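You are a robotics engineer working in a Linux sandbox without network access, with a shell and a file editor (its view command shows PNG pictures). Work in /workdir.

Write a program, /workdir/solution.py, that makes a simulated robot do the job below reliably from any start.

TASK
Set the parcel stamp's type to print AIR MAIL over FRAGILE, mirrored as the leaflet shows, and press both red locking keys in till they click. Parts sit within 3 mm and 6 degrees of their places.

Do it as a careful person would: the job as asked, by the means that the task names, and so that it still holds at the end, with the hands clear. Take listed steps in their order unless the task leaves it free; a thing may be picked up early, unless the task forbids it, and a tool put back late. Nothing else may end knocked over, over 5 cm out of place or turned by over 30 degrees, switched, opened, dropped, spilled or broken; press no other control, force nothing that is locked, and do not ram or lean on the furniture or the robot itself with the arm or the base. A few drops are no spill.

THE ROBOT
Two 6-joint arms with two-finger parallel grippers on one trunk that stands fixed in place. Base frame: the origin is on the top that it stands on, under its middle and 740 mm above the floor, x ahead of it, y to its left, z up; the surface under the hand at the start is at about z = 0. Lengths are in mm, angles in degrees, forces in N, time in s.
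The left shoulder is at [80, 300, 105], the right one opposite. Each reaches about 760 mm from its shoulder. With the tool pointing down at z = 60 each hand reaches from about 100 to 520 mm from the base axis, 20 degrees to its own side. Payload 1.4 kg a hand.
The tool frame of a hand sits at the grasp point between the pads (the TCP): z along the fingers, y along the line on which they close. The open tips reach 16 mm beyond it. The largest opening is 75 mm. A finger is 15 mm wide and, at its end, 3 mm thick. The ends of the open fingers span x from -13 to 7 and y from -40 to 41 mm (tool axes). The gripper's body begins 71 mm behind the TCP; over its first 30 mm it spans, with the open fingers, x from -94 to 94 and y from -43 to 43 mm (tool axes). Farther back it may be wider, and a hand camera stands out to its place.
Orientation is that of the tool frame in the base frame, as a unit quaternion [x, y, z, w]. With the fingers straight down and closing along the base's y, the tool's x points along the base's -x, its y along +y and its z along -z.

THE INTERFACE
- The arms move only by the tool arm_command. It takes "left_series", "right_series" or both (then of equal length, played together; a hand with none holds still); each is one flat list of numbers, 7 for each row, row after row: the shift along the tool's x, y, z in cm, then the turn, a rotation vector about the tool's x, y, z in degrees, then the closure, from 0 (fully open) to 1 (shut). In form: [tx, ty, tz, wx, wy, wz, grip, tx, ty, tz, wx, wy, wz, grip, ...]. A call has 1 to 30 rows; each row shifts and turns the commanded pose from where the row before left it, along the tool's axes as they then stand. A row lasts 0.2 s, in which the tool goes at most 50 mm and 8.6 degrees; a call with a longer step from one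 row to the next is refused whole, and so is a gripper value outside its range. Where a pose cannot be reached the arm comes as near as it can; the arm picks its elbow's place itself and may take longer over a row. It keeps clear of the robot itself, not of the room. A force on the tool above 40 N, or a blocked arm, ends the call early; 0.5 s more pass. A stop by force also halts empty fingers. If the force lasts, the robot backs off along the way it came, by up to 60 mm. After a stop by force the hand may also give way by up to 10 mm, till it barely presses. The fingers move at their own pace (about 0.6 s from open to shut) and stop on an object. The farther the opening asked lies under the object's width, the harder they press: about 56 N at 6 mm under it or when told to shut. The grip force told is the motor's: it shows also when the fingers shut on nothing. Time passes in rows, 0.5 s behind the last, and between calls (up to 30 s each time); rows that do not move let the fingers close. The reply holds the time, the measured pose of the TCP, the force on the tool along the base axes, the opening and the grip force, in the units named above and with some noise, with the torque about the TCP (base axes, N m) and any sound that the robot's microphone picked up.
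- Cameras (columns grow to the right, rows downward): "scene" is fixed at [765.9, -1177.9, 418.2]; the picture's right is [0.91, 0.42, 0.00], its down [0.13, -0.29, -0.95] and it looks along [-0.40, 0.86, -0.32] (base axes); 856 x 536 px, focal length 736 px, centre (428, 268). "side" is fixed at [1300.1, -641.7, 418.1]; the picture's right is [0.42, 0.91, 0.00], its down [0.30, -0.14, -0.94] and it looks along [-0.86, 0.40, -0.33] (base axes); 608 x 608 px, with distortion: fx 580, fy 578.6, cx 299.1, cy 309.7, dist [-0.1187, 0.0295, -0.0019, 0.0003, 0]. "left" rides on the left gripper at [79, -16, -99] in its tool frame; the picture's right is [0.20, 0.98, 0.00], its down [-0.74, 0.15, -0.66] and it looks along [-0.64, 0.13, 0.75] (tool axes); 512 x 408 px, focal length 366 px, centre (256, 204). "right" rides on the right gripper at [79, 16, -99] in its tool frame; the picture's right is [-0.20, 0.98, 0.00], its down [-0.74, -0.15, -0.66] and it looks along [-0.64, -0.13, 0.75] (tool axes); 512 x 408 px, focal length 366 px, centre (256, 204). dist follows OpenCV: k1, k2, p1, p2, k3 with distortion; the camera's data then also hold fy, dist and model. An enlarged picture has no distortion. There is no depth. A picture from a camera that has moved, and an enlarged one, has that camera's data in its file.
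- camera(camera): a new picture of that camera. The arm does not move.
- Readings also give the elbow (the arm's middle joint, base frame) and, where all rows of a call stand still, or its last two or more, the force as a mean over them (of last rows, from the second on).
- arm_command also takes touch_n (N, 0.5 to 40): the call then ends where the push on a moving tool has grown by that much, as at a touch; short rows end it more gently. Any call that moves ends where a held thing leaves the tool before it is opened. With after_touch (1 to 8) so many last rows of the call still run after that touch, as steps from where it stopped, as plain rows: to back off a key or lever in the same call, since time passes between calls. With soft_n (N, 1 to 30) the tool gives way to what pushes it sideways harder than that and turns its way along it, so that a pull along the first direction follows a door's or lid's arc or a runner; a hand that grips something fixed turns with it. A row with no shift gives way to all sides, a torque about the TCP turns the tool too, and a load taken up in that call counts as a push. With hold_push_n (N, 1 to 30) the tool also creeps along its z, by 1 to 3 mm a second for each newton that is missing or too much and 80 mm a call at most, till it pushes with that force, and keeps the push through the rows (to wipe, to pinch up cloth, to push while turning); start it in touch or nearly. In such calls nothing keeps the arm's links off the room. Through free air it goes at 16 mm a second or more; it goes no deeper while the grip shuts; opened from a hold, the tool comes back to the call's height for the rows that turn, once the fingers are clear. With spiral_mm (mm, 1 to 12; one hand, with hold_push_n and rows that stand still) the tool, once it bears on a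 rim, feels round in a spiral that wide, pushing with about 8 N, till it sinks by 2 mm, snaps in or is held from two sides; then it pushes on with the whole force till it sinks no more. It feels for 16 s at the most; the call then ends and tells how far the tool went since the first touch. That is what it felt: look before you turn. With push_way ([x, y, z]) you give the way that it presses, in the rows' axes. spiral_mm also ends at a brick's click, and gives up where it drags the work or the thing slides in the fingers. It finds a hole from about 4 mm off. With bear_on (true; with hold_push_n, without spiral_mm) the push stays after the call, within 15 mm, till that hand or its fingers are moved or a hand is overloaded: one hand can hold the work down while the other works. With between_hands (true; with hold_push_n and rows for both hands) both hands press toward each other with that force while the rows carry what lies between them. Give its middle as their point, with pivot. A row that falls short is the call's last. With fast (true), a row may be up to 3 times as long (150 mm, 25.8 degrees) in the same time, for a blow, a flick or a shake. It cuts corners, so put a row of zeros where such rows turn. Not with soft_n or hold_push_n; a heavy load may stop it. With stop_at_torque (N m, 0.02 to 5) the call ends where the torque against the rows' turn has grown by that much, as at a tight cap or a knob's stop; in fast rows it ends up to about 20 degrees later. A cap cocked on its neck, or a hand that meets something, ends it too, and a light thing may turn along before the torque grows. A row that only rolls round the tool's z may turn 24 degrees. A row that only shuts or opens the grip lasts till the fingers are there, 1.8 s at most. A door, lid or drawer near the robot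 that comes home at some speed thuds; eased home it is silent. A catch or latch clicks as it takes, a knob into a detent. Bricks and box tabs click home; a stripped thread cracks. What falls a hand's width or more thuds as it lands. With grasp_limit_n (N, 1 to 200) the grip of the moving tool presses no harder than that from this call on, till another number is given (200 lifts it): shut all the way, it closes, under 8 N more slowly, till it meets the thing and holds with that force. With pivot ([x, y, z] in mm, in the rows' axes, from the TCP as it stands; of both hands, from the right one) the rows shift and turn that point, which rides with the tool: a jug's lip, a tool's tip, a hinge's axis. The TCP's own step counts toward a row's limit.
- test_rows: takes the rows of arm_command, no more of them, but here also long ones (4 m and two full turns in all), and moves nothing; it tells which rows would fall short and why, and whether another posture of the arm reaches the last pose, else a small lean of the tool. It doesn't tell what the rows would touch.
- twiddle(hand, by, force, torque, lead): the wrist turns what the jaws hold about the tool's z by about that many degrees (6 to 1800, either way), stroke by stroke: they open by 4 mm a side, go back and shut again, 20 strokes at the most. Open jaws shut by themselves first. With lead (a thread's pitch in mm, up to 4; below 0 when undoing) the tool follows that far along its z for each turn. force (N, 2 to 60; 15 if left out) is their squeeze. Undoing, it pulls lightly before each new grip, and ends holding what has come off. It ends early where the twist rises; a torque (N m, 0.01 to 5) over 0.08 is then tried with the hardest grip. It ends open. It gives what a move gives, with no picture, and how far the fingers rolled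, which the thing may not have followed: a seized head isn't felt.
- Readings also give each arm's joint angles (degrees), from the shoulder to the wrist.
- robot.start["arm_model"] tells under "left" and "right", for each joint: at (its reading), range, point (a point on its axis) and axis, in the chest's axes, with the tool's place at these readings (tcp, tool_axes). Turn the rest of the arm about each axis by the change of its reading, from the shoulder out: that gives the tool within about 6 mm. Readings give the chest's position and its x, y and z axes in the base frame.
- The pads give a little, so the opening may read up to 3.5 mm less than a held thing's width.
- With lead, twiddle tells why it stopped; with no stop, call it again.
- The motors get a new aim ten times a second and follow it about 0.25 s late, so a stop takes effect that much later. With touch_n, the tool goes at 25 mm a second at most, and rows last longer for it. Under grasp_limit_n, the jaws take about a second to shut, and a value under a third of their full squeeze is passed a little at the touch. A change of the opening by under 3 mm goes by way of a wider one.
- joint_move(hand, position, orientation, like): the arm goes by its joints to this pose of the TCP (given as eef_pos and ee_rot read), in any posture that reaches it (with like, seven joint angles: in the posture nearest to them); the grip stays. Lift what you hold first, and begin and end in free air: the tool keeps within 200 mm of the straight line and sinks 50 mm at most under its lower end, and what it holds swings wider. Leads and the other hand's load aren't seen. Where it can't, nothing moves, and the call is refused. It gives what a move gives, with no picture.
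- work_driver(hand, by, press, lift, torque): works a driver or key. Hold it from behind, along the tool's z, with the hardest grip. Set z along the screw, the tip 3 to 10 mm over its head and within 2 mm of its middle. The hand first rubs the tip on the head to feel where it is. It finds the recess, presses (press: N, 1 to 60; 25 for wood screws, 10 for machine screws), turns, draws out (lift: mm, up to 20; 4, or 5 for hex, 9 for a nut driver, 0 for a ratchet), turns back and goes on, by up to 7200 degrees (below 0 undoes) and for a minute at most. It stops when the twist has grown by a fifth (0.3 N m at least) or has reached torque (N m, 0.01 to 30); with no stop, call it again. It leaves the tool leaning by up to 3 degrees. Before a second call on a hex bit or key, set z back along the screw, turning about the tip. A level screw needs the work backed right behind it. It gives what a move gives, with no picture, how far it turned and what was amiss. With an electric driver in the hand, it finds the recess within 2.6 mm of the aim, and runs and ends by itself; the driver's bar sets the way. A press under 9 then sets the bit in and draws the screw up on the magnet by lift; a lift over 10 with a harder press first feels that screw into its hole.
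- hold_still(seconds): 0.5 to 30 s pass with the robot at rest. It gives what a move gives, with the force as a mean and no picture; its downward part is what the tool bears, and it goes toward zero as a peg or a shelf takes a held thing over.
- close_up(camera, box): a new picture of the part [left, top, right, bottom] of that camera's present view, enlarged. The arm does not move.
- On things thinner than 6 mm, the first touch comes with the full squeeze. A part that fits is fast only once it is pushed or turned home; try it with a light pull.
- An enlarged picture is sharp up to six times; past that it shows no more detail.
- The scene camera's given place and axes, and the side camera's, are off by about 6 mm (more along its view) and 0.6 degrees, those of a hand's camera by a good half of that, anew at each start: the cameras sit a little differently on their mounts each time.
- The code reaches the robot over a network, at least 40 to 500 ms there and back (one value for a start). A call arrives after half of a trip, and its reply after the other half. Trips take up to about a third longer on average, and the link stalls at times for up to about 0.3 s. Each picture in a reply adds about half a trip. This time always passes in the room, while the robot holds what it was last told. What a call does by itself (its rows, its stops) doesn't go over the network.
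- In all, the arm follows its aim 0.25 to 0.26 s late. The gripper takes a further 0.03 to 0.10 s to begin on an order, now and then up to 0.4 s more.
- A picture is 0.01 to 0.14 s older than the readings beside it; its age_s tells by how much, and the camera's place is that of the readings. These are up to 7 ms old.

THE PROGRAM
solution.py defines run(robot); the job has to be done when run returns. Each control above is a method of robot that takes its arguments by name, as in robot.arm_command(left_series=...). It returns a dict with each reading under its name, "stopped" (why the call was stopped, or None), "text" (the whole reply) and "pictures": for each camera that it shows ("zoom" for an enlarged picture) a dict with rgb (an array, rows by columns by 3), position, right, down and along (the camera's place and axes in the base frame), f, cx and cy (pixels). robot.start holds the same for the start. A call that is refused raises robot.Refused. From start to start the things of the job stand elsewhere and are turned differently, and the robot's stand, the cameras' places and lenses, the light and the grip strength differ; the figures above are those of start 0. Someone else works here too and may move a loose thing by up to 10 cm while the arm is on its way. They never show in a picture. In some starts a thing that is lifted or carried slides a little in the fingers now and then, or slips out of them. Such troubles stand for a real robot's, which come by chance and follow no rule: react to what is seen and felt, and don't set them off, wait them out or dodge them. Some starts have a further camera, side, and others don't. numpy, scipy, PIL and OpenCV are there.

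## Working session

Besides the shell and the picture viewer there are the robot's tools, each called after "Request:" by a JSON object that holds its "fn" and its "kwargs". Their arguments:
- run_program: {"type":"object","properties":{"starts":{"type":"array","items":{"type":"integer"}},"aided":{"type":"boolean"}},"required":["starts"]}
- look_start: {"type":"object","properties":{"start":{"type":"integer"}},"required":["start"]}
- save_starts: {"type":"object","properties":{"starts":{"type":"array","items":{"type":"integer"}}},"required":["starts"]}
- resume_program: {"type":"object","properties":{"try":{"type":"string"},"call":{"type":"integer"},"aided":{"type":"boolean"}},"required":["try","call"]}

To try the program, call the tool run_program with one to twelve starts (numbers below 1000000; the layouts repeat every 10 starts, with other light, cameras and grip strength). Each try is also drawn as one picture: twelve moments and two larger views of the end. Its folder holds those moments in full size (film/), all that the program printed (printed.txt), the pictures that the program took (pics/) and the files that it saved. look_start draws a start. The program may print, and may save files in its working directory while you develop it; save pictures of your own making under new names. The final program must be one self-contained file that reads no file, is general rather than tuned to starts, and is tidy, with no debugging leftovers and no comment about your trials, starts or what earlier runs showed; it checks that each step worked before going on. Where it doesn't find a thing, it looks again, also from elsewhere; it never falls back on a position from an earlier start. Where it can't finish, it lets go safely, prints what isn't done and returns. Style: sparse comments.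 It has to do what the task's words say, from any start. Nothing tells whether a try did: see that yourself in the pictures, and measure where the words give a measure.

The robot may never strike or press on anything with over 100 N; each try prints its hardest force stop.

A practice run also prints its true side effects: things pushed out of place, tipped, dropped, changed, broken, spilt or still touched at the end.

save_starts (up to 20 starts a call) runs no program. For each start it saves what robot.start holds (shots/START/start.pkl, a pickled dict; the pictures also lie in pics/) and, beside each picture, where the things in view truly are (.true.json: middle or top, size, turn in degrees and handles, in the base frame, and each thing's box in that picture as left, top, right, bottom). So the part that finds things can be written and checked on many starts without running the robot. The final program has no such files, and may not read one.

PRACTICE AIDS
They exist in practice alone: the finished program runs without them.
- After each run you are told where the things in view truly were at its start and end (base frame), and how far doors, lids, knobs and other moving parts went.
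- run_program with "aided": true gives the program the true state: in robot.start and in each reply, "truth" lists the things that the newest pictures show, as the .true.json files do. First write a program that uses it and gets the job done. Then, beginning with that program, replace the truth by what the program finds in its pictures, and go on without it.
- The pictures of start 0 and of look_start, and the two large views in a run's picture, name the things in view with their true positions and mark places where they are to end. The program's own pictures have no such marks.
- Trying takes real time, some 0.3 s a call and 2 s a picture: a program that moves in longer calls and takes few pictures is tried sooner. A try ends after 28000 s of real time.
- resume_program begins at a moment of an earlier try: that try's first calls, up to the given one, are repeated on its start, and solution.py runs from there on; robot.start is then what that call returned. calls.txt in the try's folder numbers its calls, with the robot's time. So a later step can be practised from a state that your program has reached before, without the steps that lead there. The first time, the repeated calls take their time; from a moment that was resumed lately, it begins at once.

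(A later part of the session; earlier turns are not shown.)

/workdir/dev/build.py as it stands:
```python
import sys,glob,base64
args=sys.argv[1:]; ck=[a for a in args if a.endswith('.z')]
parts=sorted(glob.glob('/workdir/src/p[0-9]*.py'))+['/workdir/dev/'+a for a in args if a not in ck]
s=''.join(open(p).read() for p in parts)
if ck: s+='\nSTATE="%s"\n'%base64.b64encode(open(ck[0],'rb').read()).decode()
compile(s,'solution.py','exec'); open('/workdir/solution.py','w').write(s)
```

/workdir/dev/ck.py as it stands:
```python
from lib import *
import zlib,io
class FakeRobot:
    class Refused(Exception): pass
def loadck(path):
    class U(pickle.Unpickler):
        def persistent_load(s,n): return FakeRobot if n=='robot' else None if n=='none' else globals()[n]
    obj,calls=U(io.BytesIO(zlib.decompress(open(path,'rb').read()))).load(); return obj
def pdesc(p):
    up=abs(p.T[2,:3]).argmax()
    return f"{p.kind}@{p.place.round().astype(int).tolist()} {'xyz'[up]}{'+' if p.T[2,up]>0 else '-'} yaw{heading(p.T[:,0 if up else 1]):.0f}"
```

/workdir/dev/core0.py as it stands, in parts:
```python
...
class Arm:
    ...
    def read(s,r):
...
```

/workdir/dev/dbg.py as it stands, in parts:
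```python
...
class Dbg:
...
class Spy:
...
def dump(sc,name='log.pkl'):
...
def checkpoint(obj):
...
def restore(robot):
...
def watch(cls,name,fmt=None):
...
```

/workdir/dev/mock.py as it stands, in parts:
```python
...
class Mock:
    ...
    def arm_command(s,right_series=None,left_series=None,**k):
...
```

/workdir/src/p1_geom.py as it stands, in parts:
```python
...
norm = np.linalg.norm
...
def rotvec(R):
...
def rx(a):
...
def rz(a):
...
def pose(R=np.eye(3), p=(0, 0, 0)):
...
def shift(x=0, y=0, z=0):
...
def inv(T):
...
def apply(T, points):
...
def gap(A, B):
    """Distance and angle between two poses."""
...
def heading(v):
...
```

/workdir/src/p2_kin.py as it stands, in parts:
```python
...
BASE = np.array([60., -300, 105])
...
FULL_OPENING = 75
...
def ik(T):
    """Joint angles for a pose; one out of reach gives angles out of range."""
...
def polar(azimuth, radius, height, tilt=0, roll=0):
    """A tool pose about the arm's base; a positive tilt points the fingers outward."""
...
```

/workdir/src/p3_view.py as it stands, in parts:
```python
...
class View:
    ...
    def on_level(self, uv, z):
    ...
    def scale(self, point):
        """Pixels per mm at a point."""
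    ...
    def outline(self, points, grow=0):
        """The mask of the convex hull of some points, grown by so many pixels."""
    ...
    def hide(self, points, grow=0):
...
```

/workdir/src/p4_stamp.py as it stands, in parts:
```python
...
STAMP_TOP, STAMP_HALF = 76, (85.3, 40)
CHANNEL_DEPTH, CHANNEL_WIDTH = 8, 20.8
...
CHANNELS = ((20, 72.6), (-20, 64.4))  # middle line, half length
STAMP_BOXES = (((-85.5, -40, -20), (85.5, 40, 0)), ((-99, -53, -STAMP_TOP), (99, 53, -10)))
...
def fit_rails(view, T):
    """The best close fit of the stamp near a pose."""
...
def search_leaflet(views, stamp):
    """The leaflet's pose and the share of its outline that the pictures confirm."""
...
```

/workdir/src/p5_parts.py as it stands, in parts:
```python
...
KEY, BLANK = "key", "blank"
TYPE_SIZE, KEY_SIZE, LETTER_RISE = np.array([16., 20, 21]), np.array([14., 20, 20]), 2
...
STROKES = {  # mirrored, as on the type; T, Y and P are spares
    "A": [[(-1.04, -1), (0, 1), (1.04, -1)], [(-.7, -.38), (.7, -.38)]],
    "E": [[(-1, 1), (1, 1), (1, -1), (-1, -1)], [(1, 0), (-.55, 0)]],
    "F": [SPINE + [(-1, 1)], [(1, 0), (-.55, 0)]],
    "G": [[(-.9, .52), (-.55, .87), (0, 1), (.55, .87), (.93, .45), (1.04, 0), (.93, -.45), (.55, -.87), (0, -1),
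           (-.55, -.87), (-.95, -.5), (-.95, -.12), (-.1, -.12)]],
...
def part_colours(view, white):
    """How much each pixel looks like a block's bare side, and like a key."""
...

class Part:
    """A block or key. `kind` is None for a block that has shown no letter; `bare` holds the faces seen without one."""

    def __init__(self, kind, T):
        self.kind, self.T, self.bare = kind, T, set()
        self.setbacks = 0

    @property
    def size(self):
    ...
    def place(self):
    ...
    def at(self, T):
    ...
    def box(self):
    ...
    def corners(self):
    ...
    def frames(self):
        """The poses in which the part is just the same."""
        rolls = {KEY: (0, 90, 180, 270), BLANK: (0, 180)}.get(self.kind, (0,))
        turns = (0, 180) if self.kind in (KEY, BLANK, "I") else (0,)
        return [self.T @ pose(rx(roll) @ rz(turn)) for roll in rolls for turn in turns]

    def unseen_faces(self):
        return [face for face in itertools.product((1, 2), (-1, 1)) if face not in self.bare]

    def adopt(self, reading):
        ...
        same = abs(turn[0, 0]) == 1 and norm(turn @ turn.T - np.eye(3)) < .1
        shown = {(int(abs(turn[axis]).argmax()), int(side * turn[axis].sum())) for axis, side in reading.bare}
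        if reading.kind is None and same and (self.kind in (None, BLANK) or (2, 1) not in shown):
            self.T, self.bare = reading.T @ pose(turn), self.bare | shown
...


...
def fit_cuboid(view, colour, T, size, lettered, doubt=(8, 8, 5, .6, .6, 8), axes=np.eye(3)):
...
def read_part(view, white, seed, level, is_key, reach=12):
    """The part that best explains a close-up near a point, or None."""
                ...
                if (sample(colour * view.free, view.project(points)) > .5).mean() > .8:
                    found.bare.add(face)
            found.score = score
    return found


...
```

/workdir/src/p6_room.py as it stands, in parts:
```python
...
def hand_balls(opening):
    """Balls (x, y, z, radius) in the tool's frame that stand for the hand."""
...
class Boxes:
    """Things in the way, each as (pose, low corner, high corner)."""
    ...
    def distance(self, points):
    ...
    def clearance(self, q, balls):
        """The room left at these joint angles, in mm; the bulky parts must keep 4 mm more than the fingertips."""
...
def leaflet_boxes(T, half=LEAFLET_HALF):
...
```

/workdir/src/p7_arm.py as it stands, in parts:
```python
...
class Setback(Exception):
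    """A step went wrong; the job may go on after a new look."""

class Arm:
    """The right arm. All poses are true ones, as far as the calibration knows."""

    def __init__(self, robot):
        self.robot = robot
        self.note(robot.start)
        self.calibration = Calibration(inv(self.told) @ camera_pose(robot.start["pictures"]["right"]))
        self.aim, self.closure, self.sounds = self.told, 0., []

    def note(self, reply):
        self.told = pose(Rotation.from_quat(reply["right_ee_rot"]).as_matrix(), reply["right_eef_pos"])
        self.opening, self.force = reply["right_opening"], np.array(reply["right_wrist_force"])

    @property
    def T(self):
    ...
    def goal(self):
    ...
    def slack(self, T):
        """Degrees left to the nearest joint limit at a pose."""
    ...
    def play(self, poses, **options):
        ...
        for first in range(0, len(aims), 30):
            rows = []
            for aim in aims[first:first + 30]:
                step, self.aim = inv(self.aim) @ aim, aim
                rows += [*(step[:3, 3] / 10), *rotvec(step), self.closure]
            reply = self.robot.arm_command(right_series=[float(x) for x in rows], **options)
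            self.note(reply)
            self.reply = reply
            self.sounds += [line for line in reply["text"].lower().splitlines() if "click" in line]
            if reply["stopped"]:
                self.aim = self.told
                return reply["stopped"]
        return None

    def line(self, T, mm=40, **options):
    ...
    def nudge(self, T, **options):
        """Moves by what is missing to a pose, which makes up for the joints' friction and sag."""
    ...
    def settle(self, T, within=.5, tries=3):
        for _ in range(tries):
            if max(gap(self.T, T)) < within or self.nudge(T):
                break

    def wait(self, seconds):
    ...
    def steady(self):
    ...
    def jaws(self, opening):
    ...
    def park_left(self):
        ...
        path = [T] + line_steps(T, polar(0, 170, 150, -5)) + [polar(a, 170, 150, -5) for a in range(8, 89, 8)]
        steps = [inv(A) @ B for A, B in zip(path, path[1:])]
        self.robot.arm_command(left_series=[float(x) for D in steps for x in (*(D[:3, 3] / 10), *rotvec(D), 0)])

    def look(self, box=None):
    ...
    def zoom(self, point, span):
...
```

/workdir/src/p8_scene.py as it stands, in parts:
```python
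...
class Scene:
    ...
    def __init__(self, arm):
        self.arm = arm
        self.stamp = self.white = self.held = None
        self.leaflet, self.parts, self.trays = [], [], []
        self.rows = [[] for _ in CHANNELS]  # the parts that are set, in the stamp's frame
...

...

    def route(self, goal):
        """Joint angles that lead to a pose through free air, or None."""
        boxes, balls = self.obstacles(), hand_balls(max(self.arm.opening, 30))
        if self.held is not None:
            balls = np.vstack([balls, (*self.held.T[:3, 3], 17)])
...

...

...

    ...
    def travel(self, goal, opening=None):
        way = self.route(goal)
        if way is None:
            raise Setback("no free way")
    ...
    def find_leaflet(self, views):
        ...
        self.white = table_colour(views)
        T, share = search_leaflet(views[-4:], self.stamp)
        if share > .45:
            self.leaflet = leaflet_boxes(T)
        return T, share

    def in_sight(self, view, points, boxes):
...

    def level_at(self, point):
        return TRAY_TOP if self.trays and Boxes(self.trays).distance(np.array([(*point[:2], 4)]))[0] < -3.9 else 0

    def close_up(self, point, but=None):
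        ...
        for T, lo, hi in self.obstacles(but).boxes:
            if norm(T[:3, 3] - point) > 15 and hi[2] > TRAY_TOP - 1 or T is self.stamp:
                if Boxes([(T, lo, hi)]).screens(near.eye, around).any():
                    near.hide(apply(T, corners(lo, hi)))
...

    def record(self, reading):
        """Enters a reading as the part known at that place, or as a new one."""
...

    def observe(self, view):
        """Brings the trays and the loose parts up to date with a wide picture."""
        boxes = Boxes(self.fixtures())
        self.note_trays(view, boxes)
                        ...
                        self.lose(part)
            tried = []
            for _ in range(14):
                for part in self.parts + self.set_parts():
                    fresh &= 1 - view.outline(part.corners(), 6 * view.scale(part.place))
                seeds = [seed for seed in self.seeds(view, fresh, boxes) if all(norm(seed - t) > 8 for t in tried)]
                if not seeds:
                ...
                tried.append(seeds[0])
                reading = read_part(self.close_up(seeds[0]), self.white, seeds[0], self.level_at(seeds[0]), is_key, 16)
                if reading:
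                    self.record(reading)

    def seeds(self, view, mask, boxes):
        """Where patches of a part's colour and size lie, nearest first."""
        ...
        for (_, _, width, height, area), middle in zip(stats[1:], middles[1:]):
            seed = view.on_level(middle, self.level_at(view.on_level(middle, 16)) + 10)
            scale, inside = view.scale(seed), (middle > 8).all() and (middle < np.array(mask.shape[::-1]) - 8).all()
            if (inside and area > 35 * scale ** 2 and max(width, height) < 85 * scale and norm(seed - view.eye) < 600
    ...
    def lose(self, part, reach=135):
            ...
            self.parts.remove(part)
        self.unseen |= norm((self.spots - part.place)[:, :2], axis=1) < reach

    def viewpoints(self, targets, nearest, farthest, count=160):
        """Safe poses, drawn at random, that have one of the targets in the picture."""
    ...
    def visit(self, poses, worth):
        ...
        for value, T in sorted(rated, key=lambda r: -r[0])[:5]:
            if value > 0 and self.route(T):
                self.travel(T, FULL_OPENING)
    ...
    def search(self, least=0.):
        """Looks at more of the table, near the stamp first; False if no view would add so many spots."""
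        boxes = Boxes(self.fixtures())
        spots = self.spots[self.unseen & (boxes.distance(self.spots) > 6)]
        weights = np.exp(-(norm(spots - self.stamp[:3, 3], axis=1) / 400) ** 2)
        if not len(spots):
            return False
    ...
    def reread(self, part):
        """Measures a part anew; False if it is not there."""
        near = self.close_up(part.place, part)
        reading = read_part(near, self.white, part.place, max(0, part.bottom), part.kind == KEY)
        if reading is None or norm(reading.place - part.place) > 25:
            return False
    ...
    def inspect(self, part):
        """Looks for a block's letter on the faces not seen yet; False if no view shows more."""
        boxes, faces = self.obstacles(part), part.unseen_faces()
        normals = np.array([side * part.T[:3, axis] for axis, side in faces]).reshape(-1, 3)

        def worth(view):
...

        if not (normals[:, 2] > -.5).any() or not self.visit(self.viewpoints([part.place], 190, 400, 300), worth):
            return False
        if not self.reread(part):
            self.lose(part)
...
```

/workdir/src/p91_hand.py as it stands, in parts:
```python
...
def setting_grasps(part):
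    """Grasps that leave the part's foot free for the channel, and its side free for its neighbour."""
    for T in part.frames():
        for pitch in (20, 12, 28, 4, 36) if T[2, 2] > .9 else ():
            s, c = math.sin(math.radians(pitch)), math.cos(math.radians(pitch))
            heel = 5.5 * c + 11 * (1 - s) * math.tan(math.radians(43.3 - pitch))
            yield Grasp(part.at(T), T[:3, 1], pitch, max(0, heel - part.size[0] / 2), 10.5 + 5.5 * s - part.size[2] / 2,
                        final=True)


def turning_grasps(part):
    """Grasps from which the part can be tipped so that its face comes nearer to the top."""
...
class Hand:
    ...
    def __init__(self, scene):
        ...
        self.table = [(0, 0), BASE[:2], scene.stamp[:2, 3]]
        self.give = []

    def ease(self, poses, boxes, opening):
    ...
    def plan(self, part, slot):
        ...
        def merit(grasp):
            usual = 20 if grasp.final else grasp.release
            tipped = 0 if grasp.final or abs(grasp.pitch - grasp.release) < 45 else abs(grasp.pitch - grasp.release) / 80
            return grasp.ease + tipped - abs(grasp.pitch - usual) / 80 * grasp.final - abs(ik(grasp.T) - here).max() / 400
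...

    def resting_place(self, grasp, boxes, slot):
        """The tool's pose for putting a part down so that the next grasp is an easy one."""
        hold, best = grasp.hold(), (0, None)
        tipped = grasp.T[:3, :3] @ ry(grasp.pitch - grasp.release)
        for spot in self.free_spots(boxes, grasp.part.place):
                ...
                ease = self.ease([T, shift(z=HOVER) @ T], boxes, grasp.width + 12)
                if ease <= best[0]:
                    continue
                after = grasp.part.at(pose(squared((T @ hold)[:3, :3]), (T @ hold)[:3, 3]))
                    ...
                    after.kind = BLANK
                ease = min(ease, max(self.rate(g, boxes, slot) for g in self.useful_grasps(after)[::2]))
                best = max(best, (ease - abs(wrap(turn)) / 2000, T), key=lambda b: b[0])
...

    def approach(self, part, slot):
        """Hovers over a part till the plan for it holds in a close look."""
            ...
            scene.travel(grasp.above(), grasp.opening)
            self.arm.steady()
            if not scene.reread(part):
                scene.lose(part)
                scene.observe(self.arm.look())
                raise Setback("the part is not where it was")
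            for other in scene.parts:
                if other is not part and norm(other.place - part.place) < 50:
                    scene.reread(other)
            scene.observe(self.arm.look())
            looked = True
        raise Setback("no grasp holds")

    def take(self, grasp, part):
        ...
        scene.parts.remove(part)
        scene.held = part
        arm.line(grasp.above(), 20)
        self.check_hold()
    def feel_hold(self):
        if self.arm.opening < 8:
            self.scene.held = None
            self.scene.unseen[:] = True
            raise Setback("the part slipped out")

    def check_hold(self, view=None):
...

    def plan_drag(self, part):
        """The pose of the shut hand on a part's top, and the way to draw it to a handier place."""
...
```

```bash
cd /workdir; cp -r src /workdir/dev/src_bak1; python3 - <<'E'
import re
def sub(path,a,b,n=1):
    s=open(path).read(); assert s.count(a)>=1,(path,a); open(path,'w').write(s.replace(a,b,n))
P='src/p5_parts.py'
sub(P,'''        rolls = {KEY: (0, 90, 180, 270), BLANK: (0, 180)}.get(self.kind, (0,))
        turns = (0, 180) if self.kind in (KEY, BLANK, "I") else (0,)
        return [self.T @ pose(rx(roll) @ rz(turn)) for roll in rolls for turn in turns]

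    def unseen_faces(self):
        return [face for face in itertools.product((1, 2), (-1, 1)) if face not in self.bare]
''','''        return [self.T @ pose(rz(turn)) for turn in ((0, 180) if self.kind in (KEY, BLANK, "I") else (0,))]

    def unseen_faces(self):
        """The normals of the faces that may still bear a letter, the most upward first."""
        faces = [side * self.T[:3, axis] for axis in (1, 2) for side in (-1, 1) if (axis, side) not in self.bare]
        return np.array(sorted(faces, key=lambda normal: -normal[2])).reshape(-1, 3)

    def face_toward(self, way):
        """Takes that side for its face which looks most nearly this way."""
        turn = max((rx(roll).round() for roll in (0, 90, 180, 270)), key=lambda R: way @ self.T[:3, :3] @ R[:, 2])
        self.T, self.bare = self.T @ pose(turn), turned_faces(self.bare, turn)
''')
sub(P,'''        shown = {(int(abs(turn[axis]).argmax()), int(side * turn[axis].sum())) for axis, side in reading.bare}
''','''        shown = turned_faces(reading.bare, turn)
''')
sub(P,'''class Part:
''','''def turned_faces(faces, turn):
    return {(int(abs(turn[axis]).argmax()), int(side * turn[axis].sum())) for axis, side in faces}


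class Part:
''')
sub(P,"        self.setbacks = 0\n","        self.setbacks = self.looks = 0\n")
sub(P,"            found.score = score\n","")
sub(P,'''                    found.bare.add(face)
    return found''','''                    found.bare.add(face)
    return found''')

P='src/p7_arm.py'
sub(P,'''            rows = []
            for aim in aims[first:first + 30]:
                step, self.aim = inv(self.aim) @ aim, aim
                rows += [*(step[:3, 3] / 10), *rotvec(step), self.closure]
            reply = self.robot.arm_command(right_series=[float(x) for x in rows], **options)
            self.note(reply)
            self.reply = reply
            self.sounds += [line for line in reply["text"].lower().splitlines() if "click" in line]
            if reply["stopped"]:
                self.aim = self.told
                return reply["stopped"]
''','''            path = [self.aim] + aims[first:first + 30]
            reply = self.robot.arm_command(right_series=series(path, self.closure), **options)
            self.note(reply)
            self.aim = self.told if reply["stopped"] else path[-1]
            if reply["stopped"]:
                return reply["stopped"]
''')
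sub(P,'''        steps = [inv(A) @ B for A, B in zip(path, path[1:])]
        self.robot.arm_command(left_series=[float(x) for D in steps for x in (*(D[:3, 3] / 10), *rotvec(D), 0)])
''','''        self.robot.arm_command(left_series=series(path, 0))
''')
sub(P,'''class Arm:
''','''def series(path, closure):
    steps = [inv(A) @ B for A, B in zip(path, path[1:])]
    return [float(x) for step in steps for x in (*(step[:3, 3] / 10), *rotvec(step), closure)]


class Arm:
''')
sub(P,'''        self.robot = robot
        self.note(robot.start)''','''        self.robot, self.clicks = robot, 0
        self.note(robot.start)''')
sub(P,"self.aim, self.closure, self.sounds = self.told, 0., []","self.aim, self.closure, self.open_view = self.told, 0., None")
sub(P,'''np.array(reply["right_wrist_force"])
''','''np.array(reply["right_wrist_force"])
        self.clicks += "click" in reply.get("text", "").lower()
''')
sub(P,'''        for _ in range(tries):
            if max(gap(self.T, T)) < within or self.nudge(T):
                break
''','''        """Nudges till the pose is reached, or till something holds the hand back."""
        before = math.inf
        for _ in range(tries):
            miss = max(gap(self.T, T))
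            if miss < within or miss > max(2.5, .8 * before) or self.nudge(T):
                break
            before = miss
''')

P='src/p8_scene.py'
sub(P,"        self.stamp = self.white = self.held = None\n","        self.stamp = self.white = self.held = self.focus = None\n")
sub(P,'''        T, share = search_leaflet(views[-4:], self.stamp)
        if share > .45:
            self.leaflet = leaflet_boxes(T)
        return T, share
''','''        T, share = search_leaflet(views[-4:], self.stamp)
        if share > .45:
            self.leaflet = leaflet_boxes(T)
''')
sub(P,'''    def level_at(self, point):
''','''    def on_stamp(self, point):
        return point[2] > STAMP_TOP / 2 and (abs(apply(inv(self.stamp), point)[:2]) < np.add(STAMP_HALF, 14)).all()

    def level_at(self, point):
        if self.on_stamp(point):
            return STAMP_TOP - CHANNEL_DEPTH / 2
''')
sub(P,'''            if norm(T[:3, 3] - point) > 15 and hi[2] > TRAY_TOP - 1 or T is self.stamp:
''','''            if not self.on_stamp(point) if T is self.stamp else norm(T[:3, 3] - point) > 15 and hi[2] > TRAY_TOP - 1:
''')
sub(P,'''    def record(self, reading):''','''    def read(self, point, level, is_key, reach=12, but=None):
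        """The part near a point, or None. From afar its distance is told best by what it rests on."""
        view = self.close_up(point, but)
        part = read_part(view, self.white, point, level, is_key, reach)
        if part and norm(part.place - view.eye) > 230 and not self.on_stamp(part.place):
            ray = part.place - view.eye
            part.T[:3, 3] += ray / ray[2] * (self.level_at(part.place) - part.bottom)
        return part

    def record(self, reading):''')
sub(P,'''                reading = read_part(self.close_up(seeds[0]), self.white, seeds[0], self.level_at(seeds[0]), is_key, 16)
''','''                reading = self.read(seeds[0], self.level_at(seeds[0]), is_key, 16)
''')
sub(P,'''        near = self.close_up(part.place, part)
        reading = read_part(near, self.white, part.place, max(0, part.bottom), part.kind == KEY)
''','''        reading = self.read(part.place, max(0, part.bottom), part.kind == KEY, but=part)
''')
sub(P,'''    def observe(self, view):
        """Brings the trays and the loose parts up to date with a wide picture."""
''','''    def observe(self, view, on_stamp=False):
        """Brings the trays and the loose parts up to date with a wide picture: those on the table, or on the stamp."""
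''')
sub(P,'''            tried = []
''','''            if on_stamp:
                fresh &= view.outline(apply(self.stamp, corners(np.r_[STAMP_HALF, 0], -np.r_[STAMP_HALF, 0])))
            tried = []
''')
sub(P,'''self.seeds(view, fresh, boxes) if all''','''self.seeds(view, fresh, boxes, on_stamp) if all''')
sub(P,'''    def seeds(self, view, mask, boxes):''','''    def seeds(self, view, mask, boxes, on_stamp):''')
sub(P,'''            seed = view.on_level(middle, self.level_at(view.on_level(middle, 16)) + 10)
''','''            seed = view.on_level(middle, self.level_at(view.on_level(middle, STAMP_TOP if on_stamp else 16)) + 10)
''')
sub(P,'''        self.unseen |= norm((self.spots - part.place)[:, :2], axis=1) < reach
''','''        self.unseen |= norm((self.spots - part.place)[:, :2], axis=1) < reach
        self.focus = part.place
''')
sub(P,'''        """Looks at more of the table, near the stamp first; False if no view would add so many spots."""
''','''        """Looks at more of the table, first near the stamp or the last loss; False if no view would add so many spots."""
''')
sub(P,'''        weights = np.exp(-(norm(spots - self.stamp[:3, 3], axis=1) / 400) ** 2)
''','''        weights = np.exp(-(norm(spots - (self.stamp[:3, 3] if self.focus is None else self.focus), axis=1) / 400) ** 2)
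''')
sub(P,'''        boxes, faces = self.obstacles(part), part.unseen_faces()
        normals = np.array([side * part.T[:3, axis] for axis, side in faces]).reshape(-1, 3)
''','''        boxes, normals = self.obstacles(part), part.unseen_faces()
        part.looks += 1
''')
sub(P,'''        if not (normals[:, 2] > -.5).any() or not self.visit(self.viewpoints([part.place], 190, 400, 300), worth):
            return False
''','''        if part.looks > 4 or not (normals[:, 2] > -.5).any():
            return False
        if not self.visit(self.viewpoints([part.place], 190, 400, 300), worth):
            return False
''')

P='src/p91_hand.py'
sub(P,"max(0, heel - part.size[0] / 2), 10.5 + 5.5 * s - part.size[2] / 2,\n                        final=True)","max(0, heel + 1.2 - part.size[0] / 2),\n                        10.5 + 5.5 * s - part.size[2] / 2, final=True)")
sub(P,"for pitch in (20, 12, 28, 4, 36) if","for pitch in (24, 16, 32, 6, 40) if")
sub(P,"usual = 20 if grasp.final else grasp.release\n","usual = 24 if grasp.final else grasp.release\n")
sub(P,'''    for T in part.frames():
        if T[2, 2] > .5:
            return
    for T in part.frames():
        faces = [T[:3, 2]] if T[2, 2] > -.5 else [side * T[:3, axis] for axis in (0, 1) for side in (-1, 1)]
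        for face, (low, high) in itertools.product(faces, FLIPS):
            yield Grasp(part, np.cross(-UP, face), low, release=high)
            yield Grasp(part, np.cross(UP, face), high, release=low)
''','''    R = part.T[:3, :3]
    faces = [] if R[2, 2] > .5 else [R[:, 2]] if R[2, 2] > -.5 else [R[:, 0], R[:, 1], -R[:, 0], -R[:, 1]]
    for face, (low, high) in itertools.product(faces, FLIPS):
        yield Grasp(part, np.cross(-UP, face), low, release=high)
        yield Grasp(part, np.cross(UP, face), high, release=low)
''')
sub(P,"        self.give = []\n","        self.grasp = None\n")
s=open(P).read()
s=s[:s.index("    def plan_drag")]+'''    def lay_aside(self, slot):
        """Puts the held part back on the table."""
        scene, grasp = self.scene, self.grasp
        rest = self.resting_place(grasp, scene.obstacles(), slot, least=-1)
        if rest is None:
            raise Setback("no room to put the part down")
        self.put_down(rest)

    def plan_drag(self, part):
        """The pose of the shut hand on a part's top, and the way to draw it to a handier place."""
        boxes, top = self.scene.obstacles(part), part.corners()[:, 2].max()
        tips, foot = corners((-4, -3, 16), (7, 3, 16)), part.corners() * (1, 1, 0) + (0, 0, part.bottom + 4)
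        ways = [rz(turn)[:, 0] * length for turn in range(0, 360, 15) for length in (30, 60)]
        ways = [way for way in ways if boxes.distance(np.vstack([foot + t * way for t in (.25, .5, .75, 1)])).min() > 1.5]
        now = self.awkwardness(part.place[None], boxes)[0]
        gains = [(now - self.awkwardness((part.place + way)[None], boxes)[0], way) for way in ways]
        best = 0, None, None
        for gain, way in sorted((g for g in gains if g[0] > 0), key=lambda g: -g[0])[:8]:
            for tilt, roll, skew in itertools.product((0, 20, 35, *range(45, 70, 3)), (0, 45, 60, 75, 90), (0, 15, -15)):
                for side in (-1, 1):
                    R = polar(heading(part.place - BASE) + skew, 0, 0, tilt, side * roll)[:3, :3]
                    heights = tips @ R[2]
                    touch = tips[heights < heights.min() + .5].mean(0)
                    T = pose(R, (*(part.place - 3 * level(way))[:2], top) - R @ touch)
                    ease = self.ease([shift(z=-1) @ T, shift(*way) @ T, shift(*way / 2) @ T, shift(z=30) @ T], boxes, 0)
                    best = max(best, (ease - tilt / 400, T, way), key=lambda b: b[0])
            if best[0] > 1.3:
                break
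        if best[1] is None:
            raise Setback("the part is out of reach")
        return best[1:]

    def drag(self, part):
        """Draws a part that cannot be grasped over the table, with the fingertips on its top."""
        scene, arm = self.scene, self.arm
        for height in (30, 12):
            T, way = self.plan_drag(part)
            scene.travel(shift(z=height) @ T, 40)
            self.find_again(part)
        T, way = self.plan_drag(part)
        scene.travel(shift(z=8) @ T, 0)
        arm.steady()
        arm.settle(shift(z=6) @ T, 1.2)
        arm.line(shift(z=-12) @ arm.goal, 4)
        arm.line(shift(*way) @ arm.goal, 5)
        arm.line(shift(z=35) @ arm.goal, 10)
        start, part.T = part.place, shift(*way) @ part.T
        arm.jaws(FULL_OPENING / 2)
        for share in (1, .6, .2):
            part.T[:3, 3] = start + share * way
            if scene.reread(part):
                return
        scene.lose(part)

    def fetch(self, part, slot):
        """One pick: True if the part is now held as it is to be set."""
        grasp = self.approach(part, slot)
        if grasp is None:
            self.drag(part)
            return False
        self.take(grasp, part)
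        if not grasp.final:
            self.put_down(grasp.rest)
        return grasp.final
'''
open(P,'w').write(s)
sub(P,'''            self.arm.steady()
            if not scene.reread(part):
                scene.lose(part)
                scene.observe(self.arm.look())
                raise Setback("the part is not where it was")
            for other in scene.parts:
                if other is not part and norm(other.place - part.place) < 50:
                    scene.reread(other)
            scene.observe(self.arm.look())
            looked = True
''','''            self.find_again(part)
            looked = True
''')
sub(P,'''    def approach(self, part, slot):''','''    def find_again(self, part):
        """A close look at a part and at what lies around it."""
        scene, kind = self.scene, part.kind
        self.arm.steady()
        found = scene.reread(part)
        if not found:
            scene.lose(part)
        for other in scene.parts:
            if found and other is not part and norm(other.place - part.place) < 50:
                scene.reread(other)
        scene.observe(self.arm.look())
        if part not in scene.parts or part.kind != kind:
            raise Setback("the part is not where it was")

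    def approach(self, part, slot):''')
sub(P,'''    def resting_place(self, grasp, boxes, slot):
        """The tool's pose for putting a part down so that the next grasp is an easy one."""
        hold, best = grasp.hold(), (0, None)
''','''    def resting_place(self, grasp, boxes, slot, least=0):
        """The tool's pose for putting a part down so that the next grasp is an easy one."""
        hold, best = grasp.hold(), (least, None)
''')
sub(P,"                if ease <= best[0]:\n","                if ease <= max(0, best[0]):\n")
sub(P,'''max(self.rate(g, boxes, slot) for g in self.useful_grasps(after)[::2]))''','''max((self.rate(g, boxes, slot) for g in self.useful_grasps(after)), default=ease))''')
sub(P,"        scene.held = part\n","        scene.held, self.grasp = part, grasp\n")
sub(P,'''            self.scene.held = None
            self.scene.unseen[:] = True
            raise Setback("the part slipped out")
''','''            self.scene.lose(self.scene.held.at(self.arm.T), 200)
            self.scene.held = None
            raise Setback("the part slipped out")
''')
E
grep -n "reply\|sounds" src/*.py | grep -v "^src/p7"
```

```text
src/p92_set.py:132:        heard = len(arm.sounds)
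src/p92_set.py:135:            if len(arm.sounds) > heard or arm.line(shift(z=-3) @ arm.goal, 3):
src/p92_set.py:139:        return len(arm.sounds) > heard
```

```bash
cd /workdir; python3 - <<'E'
def sub(path,a,b,n=1):
    s=open(path).read(); assert s.count(a)>=1,(path,a); open(path,'w').write(s.replace(a,b,n))
P='src/p91_hand.py'
sub(P,'''        for height in (30, 12):
            T, way = self.plan_drag(part)
            scene.travel(shift(z=height) @ T, 40)
            self.find_again(part)
        T, way = self.plan_drag(part)
        scene.travel(shift(z=8) @ T, 0)
        arm.steady()
''','''        for height in (40, 18):
            scene.travel(shift(z=height) @ self.plan_drag(part)[0], 0)
            self.find_again(part)
        T, way = self.plan_drag(part)
        scene.travel(shift(z=10) @ T)
        arm.steady()
''')
sub(P,'''        start, part.T = part.place, shift(*way) @ part.T
        arm.jaws(FULL_OPENING / 2)
''','''        start = part.place.copy()
        arm.steady()
''')
P='src/p8_scene.py'
sub(P,'''    def route(self, goal):
        """Joint angles that lead to a pose through free air, or None."""
        boxes, balls = self.obstacles(), hand_balls(max(self.arm.opening, 30))
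''','''    def route(self, goal, opening):
        """Joint angles that lead to a pose through free air, or None."""
        boxes, balls = self.obstacles(), hand_balls(max(self.arm.opening, opening))
''')
sub(P,'''        way = self.route(goal)
''','''        way = self.route(goal, opening or 0)
''')
sub(P,"if value > 0 and self.route(T):","if value > 0 and self.route(T, FULL_OPENING):")
E
cat > src/p92_set.py <<'E'


# ---------------------------------------------------------------- setting the type

TEXT = ([*"AIR", BLANK, *"MAIL", KEY], [*"FRAGILE", KEY])  # each row from the end at the stamp's +x
TYPE_PITCH = 16.22
GIVE = .1  # mm that the arm bends, unread, for each newton
HARDEST_PRESS = 33


def slot_of(row, index):
    """A part's place in the stamp's frame."""
    middle, half = CHANNELS[row]
    if TEXT[row][index] == KEY:
        return shift(KEY_SIZE[0] / 2 + .6 - half, middle, KEY_SIZE[2] / 2 - CHANNEL_DEPTH)
    return shift(half - TYPE_PITCH * (index + .5) - .1, middle, TYPE_SIZE[2] / 2 - CHANNEL_DEPTH)


class Setter:
    """Sets a held part in its channel. Places are in the stamp's frame, as the last close look showed it."""

    def __init__(self, hand):
        self.hand, self.scene, self.arm = hand, hand.scene, hand.arm
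        self.stamp = self.scene.stamp
        self.locked = [False] * len(TEXT)

    def held_at(self):
        return inv(self.stamp) @ self.arm.T @ self.scene.held.T

    def tool_for(self, T):
        return self.stamp @ T @ inv(self.scene.held.T)

    def measure(self, slot):
        """A close look at the stamp around a slot."""
        scene = self.scene
        view = self.arm.zoom(apply(scene.stamp, (slot[0, 3] - 12, slot[1, 3] / 3, 0)), 115)
        bare = copy.copy(view)
        for part in scene.set_parts() + scene.parts + ([scene.held.at(view.hand @ scene.held.T)] if scene.held else []):
            bare.hide(part.corners(), 2 * view.scale(scene.stamp[:3, 3]))
        fit = fit_rails(bare, scene.stamp)
        if fit.quality() < .5:
            raise Setback("the stamp is not where it was")
        self.stamp, self.fit = fit.T, fit
        scene.stamp = pose(rz(heading(fit.T[:, 0])), fit.T[:3, 3])
        return view

    def standing(self, view, part):
        """Where a picture shows a part that stands in a channel, and how well that explains it."""
        colour, lettered, found = part_colours(view, self.scene.white)[part.kind == KEY], part.kind in STROKES, []
        for x in (0, -3, 3):
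            fit = fit_cuboid(view, colour, self.stamp @ shift(x) @ part.T, part.size, lettered,
                             (4, .6, .1, .3, .5, .6), self.stamp[:3, :3])
            found.append((fit.quality(), inv(self.stamp) @ fit.T))
        quality, T = max(found, key=lambda f: f[0])
        return T, quality

    def press(self, T):
        """Lowers the part onto a place from just above the rails; gives the height at which it bears."""
        arm = self.arm
        above = self.tool_for(shift(z=CHANNEL_DEPTH + 4) @ T)
        arm.line(shift(z=above[2, 3] - arm.T[2, 3]) @ arm.goal, 6)
        arm.settle(above, .6, 4)
        self.hand.feel_hold()
        arm.nudge(self.tool_for(shift(z=-3) @ T), mm=3)
        self.hand.feel_hold()
        return self.held_at()[2, 3] + GIVE * max(0, arm.force[2])

    def seat(self, T, offsets):
        """Tries a place and others close by till the part goes down between the rails."""
        heights = {}
        for offset in offsets:
            heights[offset] = self.press(shift(*offset) @ T)
            best = min(heights, key=heights.get)
            if heights[best] < max(T[2, 3] + 3.5, max(heights.values()) - 4):
                if best == offset or self.press(shift(*best) @ T) < heights[best] + 2:
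                    return
        raise Setback("the part does not go into the channel")

    def check_grip(self, slot):
        """Whether the fingers, as they hold the part now, will stay off the rails and the neighbours."""
        T, balls = self.tool_for(slot), hand_balls(17)
        rails = Boxes([(self.stamp @ shift(z=-2), *box) for box in STAMP_BOXES] + self.scene.leaflet)
        types = Boxes([part.at(self.stamp @ part.T).box() for row in self.scene.rows for part in row] + self.scene.leaflet)
        if self.arm.slack(T) < 0 or min(rails.clearance(ik(T), balls), types.clearance(ik(T), balls) + .8) < 0:
            raise Setback("the part has shifted in the fingers")

    def hover(self, T, slot):
        hand, scene = self.hand, self.scene
        self.stamp = scene.stamp
        self.check_grip(slot)
        scene.travel(self.tool_for(shift(z=CHANNEL_DEPTH + 22) @ T))
        hand.feel_hold()
        self.arm.line(self.tool_for(shift(z=CHANNEL_DEPTH + 7) @ T), 8)
        hand.feel_hold()
        hand.check_hold(self.measure(slot))
        self.check_grip(slot)

    def slide(self, x):
        """Eases the seated part along the channel."""
        for _ in range(4):
            at = self.held_at()
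            if abs(x - at[0, 3]) < .5:
                break
            self.arm.line(shift(*self.stamp[:3, 0] * np.clip(x - at[0, 3], -7, 7)) @ self.arm.goal, 3)

    def unload(self):
        lag = self.arm.T[2, 3] - self.arm.goal[2, 3]
        self.arm.line(shift(z=max(0, lag - 1)) @ self.arm.goal, 3)

    def set_block(self, row, slot):
        self.hover(shift(-5) @ slot, slot)
        self.seat(shift(-5) @ slot, [(0, y) for y in (0, -1.8, 1.8, -3.5, 3.5)])
        self.unload()
        self.slide(slot[0, 3])
        if TEXT[row][len(self.scene.rows[row]) + 1] == KEY:
            T, quality = self.standing(self.measure(slot), self.scene.held.at(slot))
            if quality > .6:
                self.slide(self.held_at()[0, 3] + slot[0, 3] - T[0, 3])
        self.release(row, slot)

    def set_key(self, row, slot):
        """The key comes in from the side, so that it meets the last block and not its top."""
        arm, heard = self.arm, self.arm.clicks
        self.hover(shift(-6) @ slot, slot)
        self.seat(slot, [(.6, 0), (1.5, 0), (1, -1.8), (1, 1.8), (2.4, 0), (-.6, 0)])
        self.unload()
        self.slide(slot[0, 3])
        self.locked[row] = self.press_home(heard)
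        self.release(row, slot)

    def press_home(self, heard):
        """Presses down till it clicks, and eases off; False if the hardest press brings no click."""
        arm, light = self.arm, self.arm.goal
        for _ in range(10):
            if arm.clicks > heard or arm.force[2] > HARDEST_PRESS or arm.line(shift(z=-2.5) @ arm.goal, 2.5):
                break
        arm.line(light, 5)
        return arm.clicks > heard

    def release(self, row, slot):
        scene, part = self.scene, self.scene.held
        self.arm.jaws(26)
        scene.held, part.T = None, slot
        scene.rows[row].append(part)
        self.arm.line(shift(z=30) @ self.arm.goal, 12)
        T, quality = self.standing(self.measure(slot), part)
E
cat > src/p93_run.py <<'E'


# ---------------------------------------------------------------- the job

class Job:
    def __init__(self, robot):
        self.arm = Arm(robot)
        self.scene = Scene(self.arm)
        self.hand = self.setter = None
        self.resurveys = 0

    def prepare(self):
        arm, scene = self.arm, self.scene
        arm.park_left()
        arm.line(polar(0, 300, 170, 5))
        scene.find_leaflet(scene.calibrate())
        while scene.search(3):
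            pass
        self.hand = Hand(scene)
        self.setter = Setter(self.hand)

    def name_blank(self):
        """A block is the blank if it has no letter on any side, or none on top while all letters are found."""
        scene = self.scene
        known = [part.kind for part in scene.parts + scene.set_parts()]
        wanted = [kind for row in TEXT for kind in row if kind in STROKES]
        complete = all(known.count(kind) >= wanted.count(kind) for kind in wanted)
        for part in sorted((part for part in scene.parts if part.kind is None), key=lambda part: -len(part.bare)):
            unseen = part.unseen_faces()
            if not len(unseen) or complete and unseen[0, 2] < .5 and len(part.bare) > 1:
                part.kind = BLANK
                part.face_toward(UP)
                return True
        return False

    def find(self, kind):
        """A loose part of a kind, else a block that has to be turned over to show its letter."""
        scene = self.scene
        while True:
            alike = [part for part in scene.parts if part.kind == kind]
            if alike:
                return min(alike, key=lambda part: 300 * part.setbacks + norm(part.place - scene.stamp[:3, 3]))
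            unread = [part for part in scene.parts if part.kind is None and kind != KEY]
            unread.sort(key=lambda part: (part.setbacks, norm(part.place - self.arm.T[:3, 3])))
            if any(scene.inspect(part) for part in unread) or kind == BLANK and self.name_blank() or scene.search(.3):
                continue
            for part in unread:
                if len(part.unseen_faces()) and part.setbacks < 3:
                    part.face_toward(part.unseen_faces()[0])
                    return part
            if self.resurveys == 3:
                raise Unfinished(f"no {kind} is to be found")
            self.resurveys += 1
            scene.unseen[:] = True

    def step(self, row):
        """One pick toward the next place in a row."""
        index = len(self.scene.rows[row])
        kind, slot = TEXT[row][index], slot_of(row, index)
        part = self.find(kind)
        part.setbacks += 1
        part.looks = 0
        if self.hand.fetch(part, self.scene.stamp @ slot):
            (self.setter.set_key if kind == KEY else self.setter.set_block)(row, slot)
        part.setbacks -= 1

    def recover(self):
        """Gets the hand clear and empty after a setback."""
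        arm, scene = self.arm, self.scene
        arm.line(shift(z=25) @ arm.T, 10)
        if scene.held:
            self.hand.feel_hold()
            self.hand.lay_aside(scene.stamp @ slot_of(0, 4))

    def fill(self, row):
        troubled = False
        for _ in range(16):
            count = len(self.scene.rows[row])
            try:
                if troubled:
                    self.recover()
                troubled = False
                self.step(row)
            except Setback:
                troubled = True
            if len(self.scene.rows[row]) > count:
                return
        raise Unfinished("the next part cannot be set")

    def work(self):
        for row, text in enumerate(TEXT):
            while len(self.scene.rows[row]) < len(text):
                self.fill(row)


class Unfinished(Exception):
    """The job cannot go on."""
E
cat > dev/watch.py <<'E'
watch(Scene,'reread',lambda s,r,p:(r,pdesc(p),round(p.bottom,1)))
watch(Scene,'lose',lambda s,r,p,*a:(pdesc(p),))
watch(Scene,'inspect',lambda s,r,p:(r,pdesc(p),sorted(p.bare)))
watch(Hand,'plan',lambda s,g,p,*a:(p.kind,g and f'final={g.final} p{g.pitch}>{g.release} o{g.opening:.0f} e{g.ease:.1f}'))
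watch(Hand,'plan_drag',lambda s,r,p:(ik(r[0]).round(),r[1].round()))
watch(Hand,'check_hold',lambda s,q,*a:(q,s.arm.opening,s.scene.held.place.round(1),np.degrees(np.arcsin((s.arm.T@s.scene.held.T)[2,:3].clip(-1,1))).round()))
watch(Setter,'press',lambda s,h,T:(T[:2,3].round(1),'h',h,s.held_at()[:2,3].round(1),'F',s.arm.force[2]))
watch(Setter,'measure',lambda s,v,*a:(s.fit.quality(),s.stamp[:3,3].round(1),heading(s.stamp[:,0])))
watch(Setter,'slide',lambda s,r,x:(x,s.held_at()[:3,3].round(1)))
watch(Setter,'standing',lambda s,r,v,p:(p.kind,(r[0][:3,3]-p.place).round(1),rotvec(r[0]).round(),r[1]))
watch(Setter,'press_home',lambda s,r,*a:(r,s.arm.force))
watch(Job,'find',lambda s,r,k:(k,pdesc(r)))
watch(Job,'recover')
_step=Job.step
def _st(s,row):
    try: _step(s,row)
    except Setback as e: note('!! SETBACK',e); raise
    checkpoint(s)
Job.step=_st
_note=Arm.note
def _nt(s,r):
    _note(s,r)
    if r.get('stopped'): note('STOP',r['stopped'])
    for l in r.get('text','').splitlines():
        if not l.startswith(('left_','right_','chest','clock')) and l.strip() and 'pic' not in l: note('TEXT',l[:150])
Arm.note=_nt
E
cat > dev/e16.py <<'E'
def run(robot):
    robot=Spy(robot); sc=restore(robot); sc=getattr(sc,'scene',sc); arm=sc.arm; Dbg.LOG=[]; sc.rows=[[],[]]; sc.focus=None; arm.clicks=0
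    arm.open_view.screen=None; arm.calibration.mount=shift(y=.8)@arm.calibration.mount
    for p in sc.parts: p.looks=0
    j=Job.__new__(Job); j.arm=arm; j.scene=sc; j.hand=Hand(sc); j.setter=Setter(j.hand); j.resurveys=0
    try:
        while len(sc.rows[0])<9: j.fill(0)
    finally: dump(sc)
E
cd dev; python3 build.py dbg.py watch.py e16.py ../runs/015_start0/ck_0122.z; cat > t_drag.py <<'E'
from ck import *
h=loadck('../runs/015_start0/ck_0122.z'); sc=getattr(h,'scene',h); sc.rows=[[],[]]; h=Hand(sc)
for p in sc.parts:
    if p.kind in 'TYP' if p.kind else 0: p.T[2,3]=19.5
for p in sorted(sc.parts,key=lambda p:-norm(p.place-BASE))[:2]:
    p.T[2,3]-=p.bottom
    print(pdesc(p),norm((p.place-BASE)[:2]),p.bottom); t0=time.time()
    try: T,way=h.plan_drag(p); print(ik(T),way,time.time()-t0)
    except Setback as e: print(e)
print([pdesc(p) for p in sc.parts])
E
OMP_NUM_THREADS=1 python3 t_drag.py
```

```text
key@[740, -509, 10] z+ yaw64 711.3645348719249 0.0
[-15.68  64.32  47.3   15.16  79.03 -83.1 ] [-42.43 -42.43   0.  ] 1.3467144966125488
R@[734, -272, 11] z+ yaw-30 675.0830265001387 0.0
[-1.93 59.68 51.22 18.18 86.63 57.27] [-57.96 -15.53   0.  ] 2.3074429035186768
['None@[230, -295, 11] z+ yaw3', 'I@[379, -62, 10] z+ yaw124', 'None@[323, -333, 9] z+ yaw154', 'I@[356, -389, 7] z+ yaw7', 'None@[412, -589, 12] z+ yaw53', 'P@[704, -464, 20] z+ yaw-47', 'key@[509, -345, 14] z+ yaw176', 'F@[59, -159, 9] z+ yaw-8', 'G@[62, -78, 8] z+ yaw-15', 'A@[98, -34, 9] z+ yaw-83', 'E@[140, 81, 13] z+ yaw-83', 'None@[322, 173, 10] z+ yaw72', 'L@[459, -199, 9] z+ yaw-31', 'L@[613, -236, 14] z+ yaw-51', 'R@[734, -272, 11] z+ yaw-30', 'T@[625, -466, 20] z+ yaw-45', 'Y@[667, -505, 20] z+ yaw-46', 'A@[255, -107, 19] z+ yaw-73', 'R@[350, -467, 13] z+ yaw149', 'None@[91, -675, 23] z+ yaw156',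 'None@[227, -123, 24] z+ yaw114', 'key@[740, -509, 10] z+ yaw64', 'None@[257, -704, 27] y+ yaw68']
```

Request:
{"fn": "resume_program", "kwargs": {"try": "015_start0", "call": 122}}

```text
start 0: the program ran to its end; ended at 2212 s after 966 calls; force stops 1, the hardest at 40 N; side effects: none; picture: runs/021_start0/film.png
truly, at the start (base frame, mm): letter a type block middle [100.0, -38.0, 12.0], turned -82.0 degrees; letter a type block middle [325.0, 181.0, 12.0], turned 74.0 degrees; letter i type block middle [236.0, -297.0, 12.0], turned 5.0 degrees; letter i type block middle [384.0, -64.0, 12.0], turned 125.0 degrees; letter i type block middle [363.0, -385.0, 12.0], turned 8.0 degrees; letter r type block middle [736.0, -264.0, 12.0], turned -28.0 degrees; letter r type block middle [354.0, -463.0, 12.0], turned 149.0 degrees; blank type block middle [416.0, -588.0, 11.0], turned -126.0 degrees; letter m type block middle [330.0, -331.0, 12.0], turned 155.0 degrees; letter l type block middle [457.0, -196.0, 12.0], turned -30.0 degrees; letter l type block middle [612.0, -231.0, 12.0], turned -49.0 degrees; letter f type block middle [64.0, -161.0, 12.0], turned -7.0 degrees; letter g type block middle [65.0, -82.0, 12.0], turned -13.0 degrees; letter e type block middle [142.0, 84.0, 12.0], turned -81.0 degrees; locking key middle [508.0, -342.0, 10.0], turned -2.0 degrees; locking key middle [741.0, -504.0, 10.0], turned -115.0 degrees
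truly, at the end (base frame, mm): letter a type block middle [444.0, -284.0, 83.0], turned -45.0 degrees; letter a type block middle [389.0, -226.0, 80.0], turned -45.0 degrees; letter i type block middle [378.0, -215.0, 80.0], turned -45.0 degrees; letter i type block middle [434.0, -272.0, 82.0], turned -45.0 degrees; letter i type block middle [415.0, -480.0, 12.0], turned -2.0 degrees; letter r type block middle [736.0, -264.0, 12.0], turned -28.0 degrees; letter r type block middle [423.0, -260.0, 80.0], turned -45.0 degrees; blank type block middle [411.0, -249.0, 78.0], turned -45.0 degrees; letter m type block middle [400.0, -237.0, 80.0], turned -45.0 degrees; letter l type block middle [457.0, -196.0, 12.0], turned -30.0 degrees; letter l type block middle [366.0, -203.0, 80.0], turned -45.0 degrees; letter f type block middle [64.0, -161.0, 12.0], turned -7.0 degrees; letter g type block middle [65.0, -82.0, 12.0], turned -13.0 degrees; letter e type block middle [142.0, 84.0, 12.0], turned -81.0 degrees; locking key middle [354.0, -192.0, 79.0], turned -45.0 degrees; locking key middle [741.0, -504.0, 10.0], turned -115.0 degrees
ops so far: 1, the hardest at 40 N
[320 c1073 730s] TEXT right joints allow a turn about the tool's z of: [50.0, -190.0]
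[320 c1073 730s] TEXT stops so far: 1, the hardest at 40 N
[320 c1074 730s] TEXT right joints allow a turn about the tool's z of: [50.0, -190.0]
[320 c1074 730s] TEXT stops so far: 1, the hardest at 40 N
[320 c1075 730s] TEXT right joints allow a turn about the tool's z of: [50.0, -190.0]
[320 c1075 730s] TEXT stops so far: 1, the hardest at 40 N
[320 c1076 730s] TEXT right joints allow a turn about the tool's z of: [50.0, -190.0]
[320 c1076 730s] TEXT stops so far: 1, the hardest at 40 N
[320 c1076 730s] press [-65.6  20. ] h 5.27 [-65.2  19.9] F 10.9
[320 c1077 730s] TEXT right joints allow a turn about the tool's z of: [50.0, -190.0]
[320 c1077 730s] TEXT stops so far: 1, the hardest at 40 N
[320 c1077 730s] slide -65.0 [-65.3  20.2   4.6]
[320 c1078 730s] TEXT right joints allow a turn about the tool's z of: [50.0, -190.0]
[320 c1078 730s] TEXT stops so far: 1, the hardest at 40 N
[320 c1079 730s] TEXT right joints allow a turn about the tool's z of: [50.0, -190.0]
[320 c1079 730s] TEXT stops so far: 1, the hardest at 40 N
[320 c1080 730s] TEXT right joints allow a turn about the tool's z of: [50.0, -190.0]
[320 c1080 730s] TEXT stops so far: 1, the hardest at 40 N
[320 c1081 730s] TEXT right joints allow a turn about the tool's z of: [50.0, -190.0]
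[320 c1081 730s] TEXT stops so far: 1, the hardest at 40 N
[320 c1082 730s] TEXT right joints allow a turn about the tool's z of: [50.0, -190.0]
[320 c1082 730s] TEXT stops so far: 1, the hardest at 40 N
[320 c1083 730s] TEXT right joints allow a turn about the tool's z of: [50.0, -190.0]
[320 c1083 730s] TEXT stops so far: 1, the hardest at 40 N
[320 c1084 730s] TEXT right joints allow a turn about the tool's z of: [50.0, -190.0]
[320 c1084 730s] TEXT stops so far: 1, the hardest at 40 N
[320 c1085 730s] TEXT right joints allow a turn about the tool's z of: [50.0, -190.0]
[320 c1085 730s] TEXT stops so far: 1, the hardest at 40 N
[320 c1085 730s] press_home False [-4.1 -2.7  3.2]
[320 c1086 730s] TEXT right joints allow a turn about the tool's z of: [50.0, -190.0]
[320 c1086 730s] TEXT stops so far: 1, the hardest at 40 N
[320 c1087 730s] TEXT right joints allow a turn about the tool's z of: [50.0, -190.0]
[320 c1087 730s] TEXT stops so far: 1, the hardest at 40 N
[321 c1088 731s] measure 0.8 [ 384.5 -254.    76.9] -46.75
[321 c1088 731s] standing key [ 0.6 -0.8  0. ] [ 0. -1.  0.] 0.65
```

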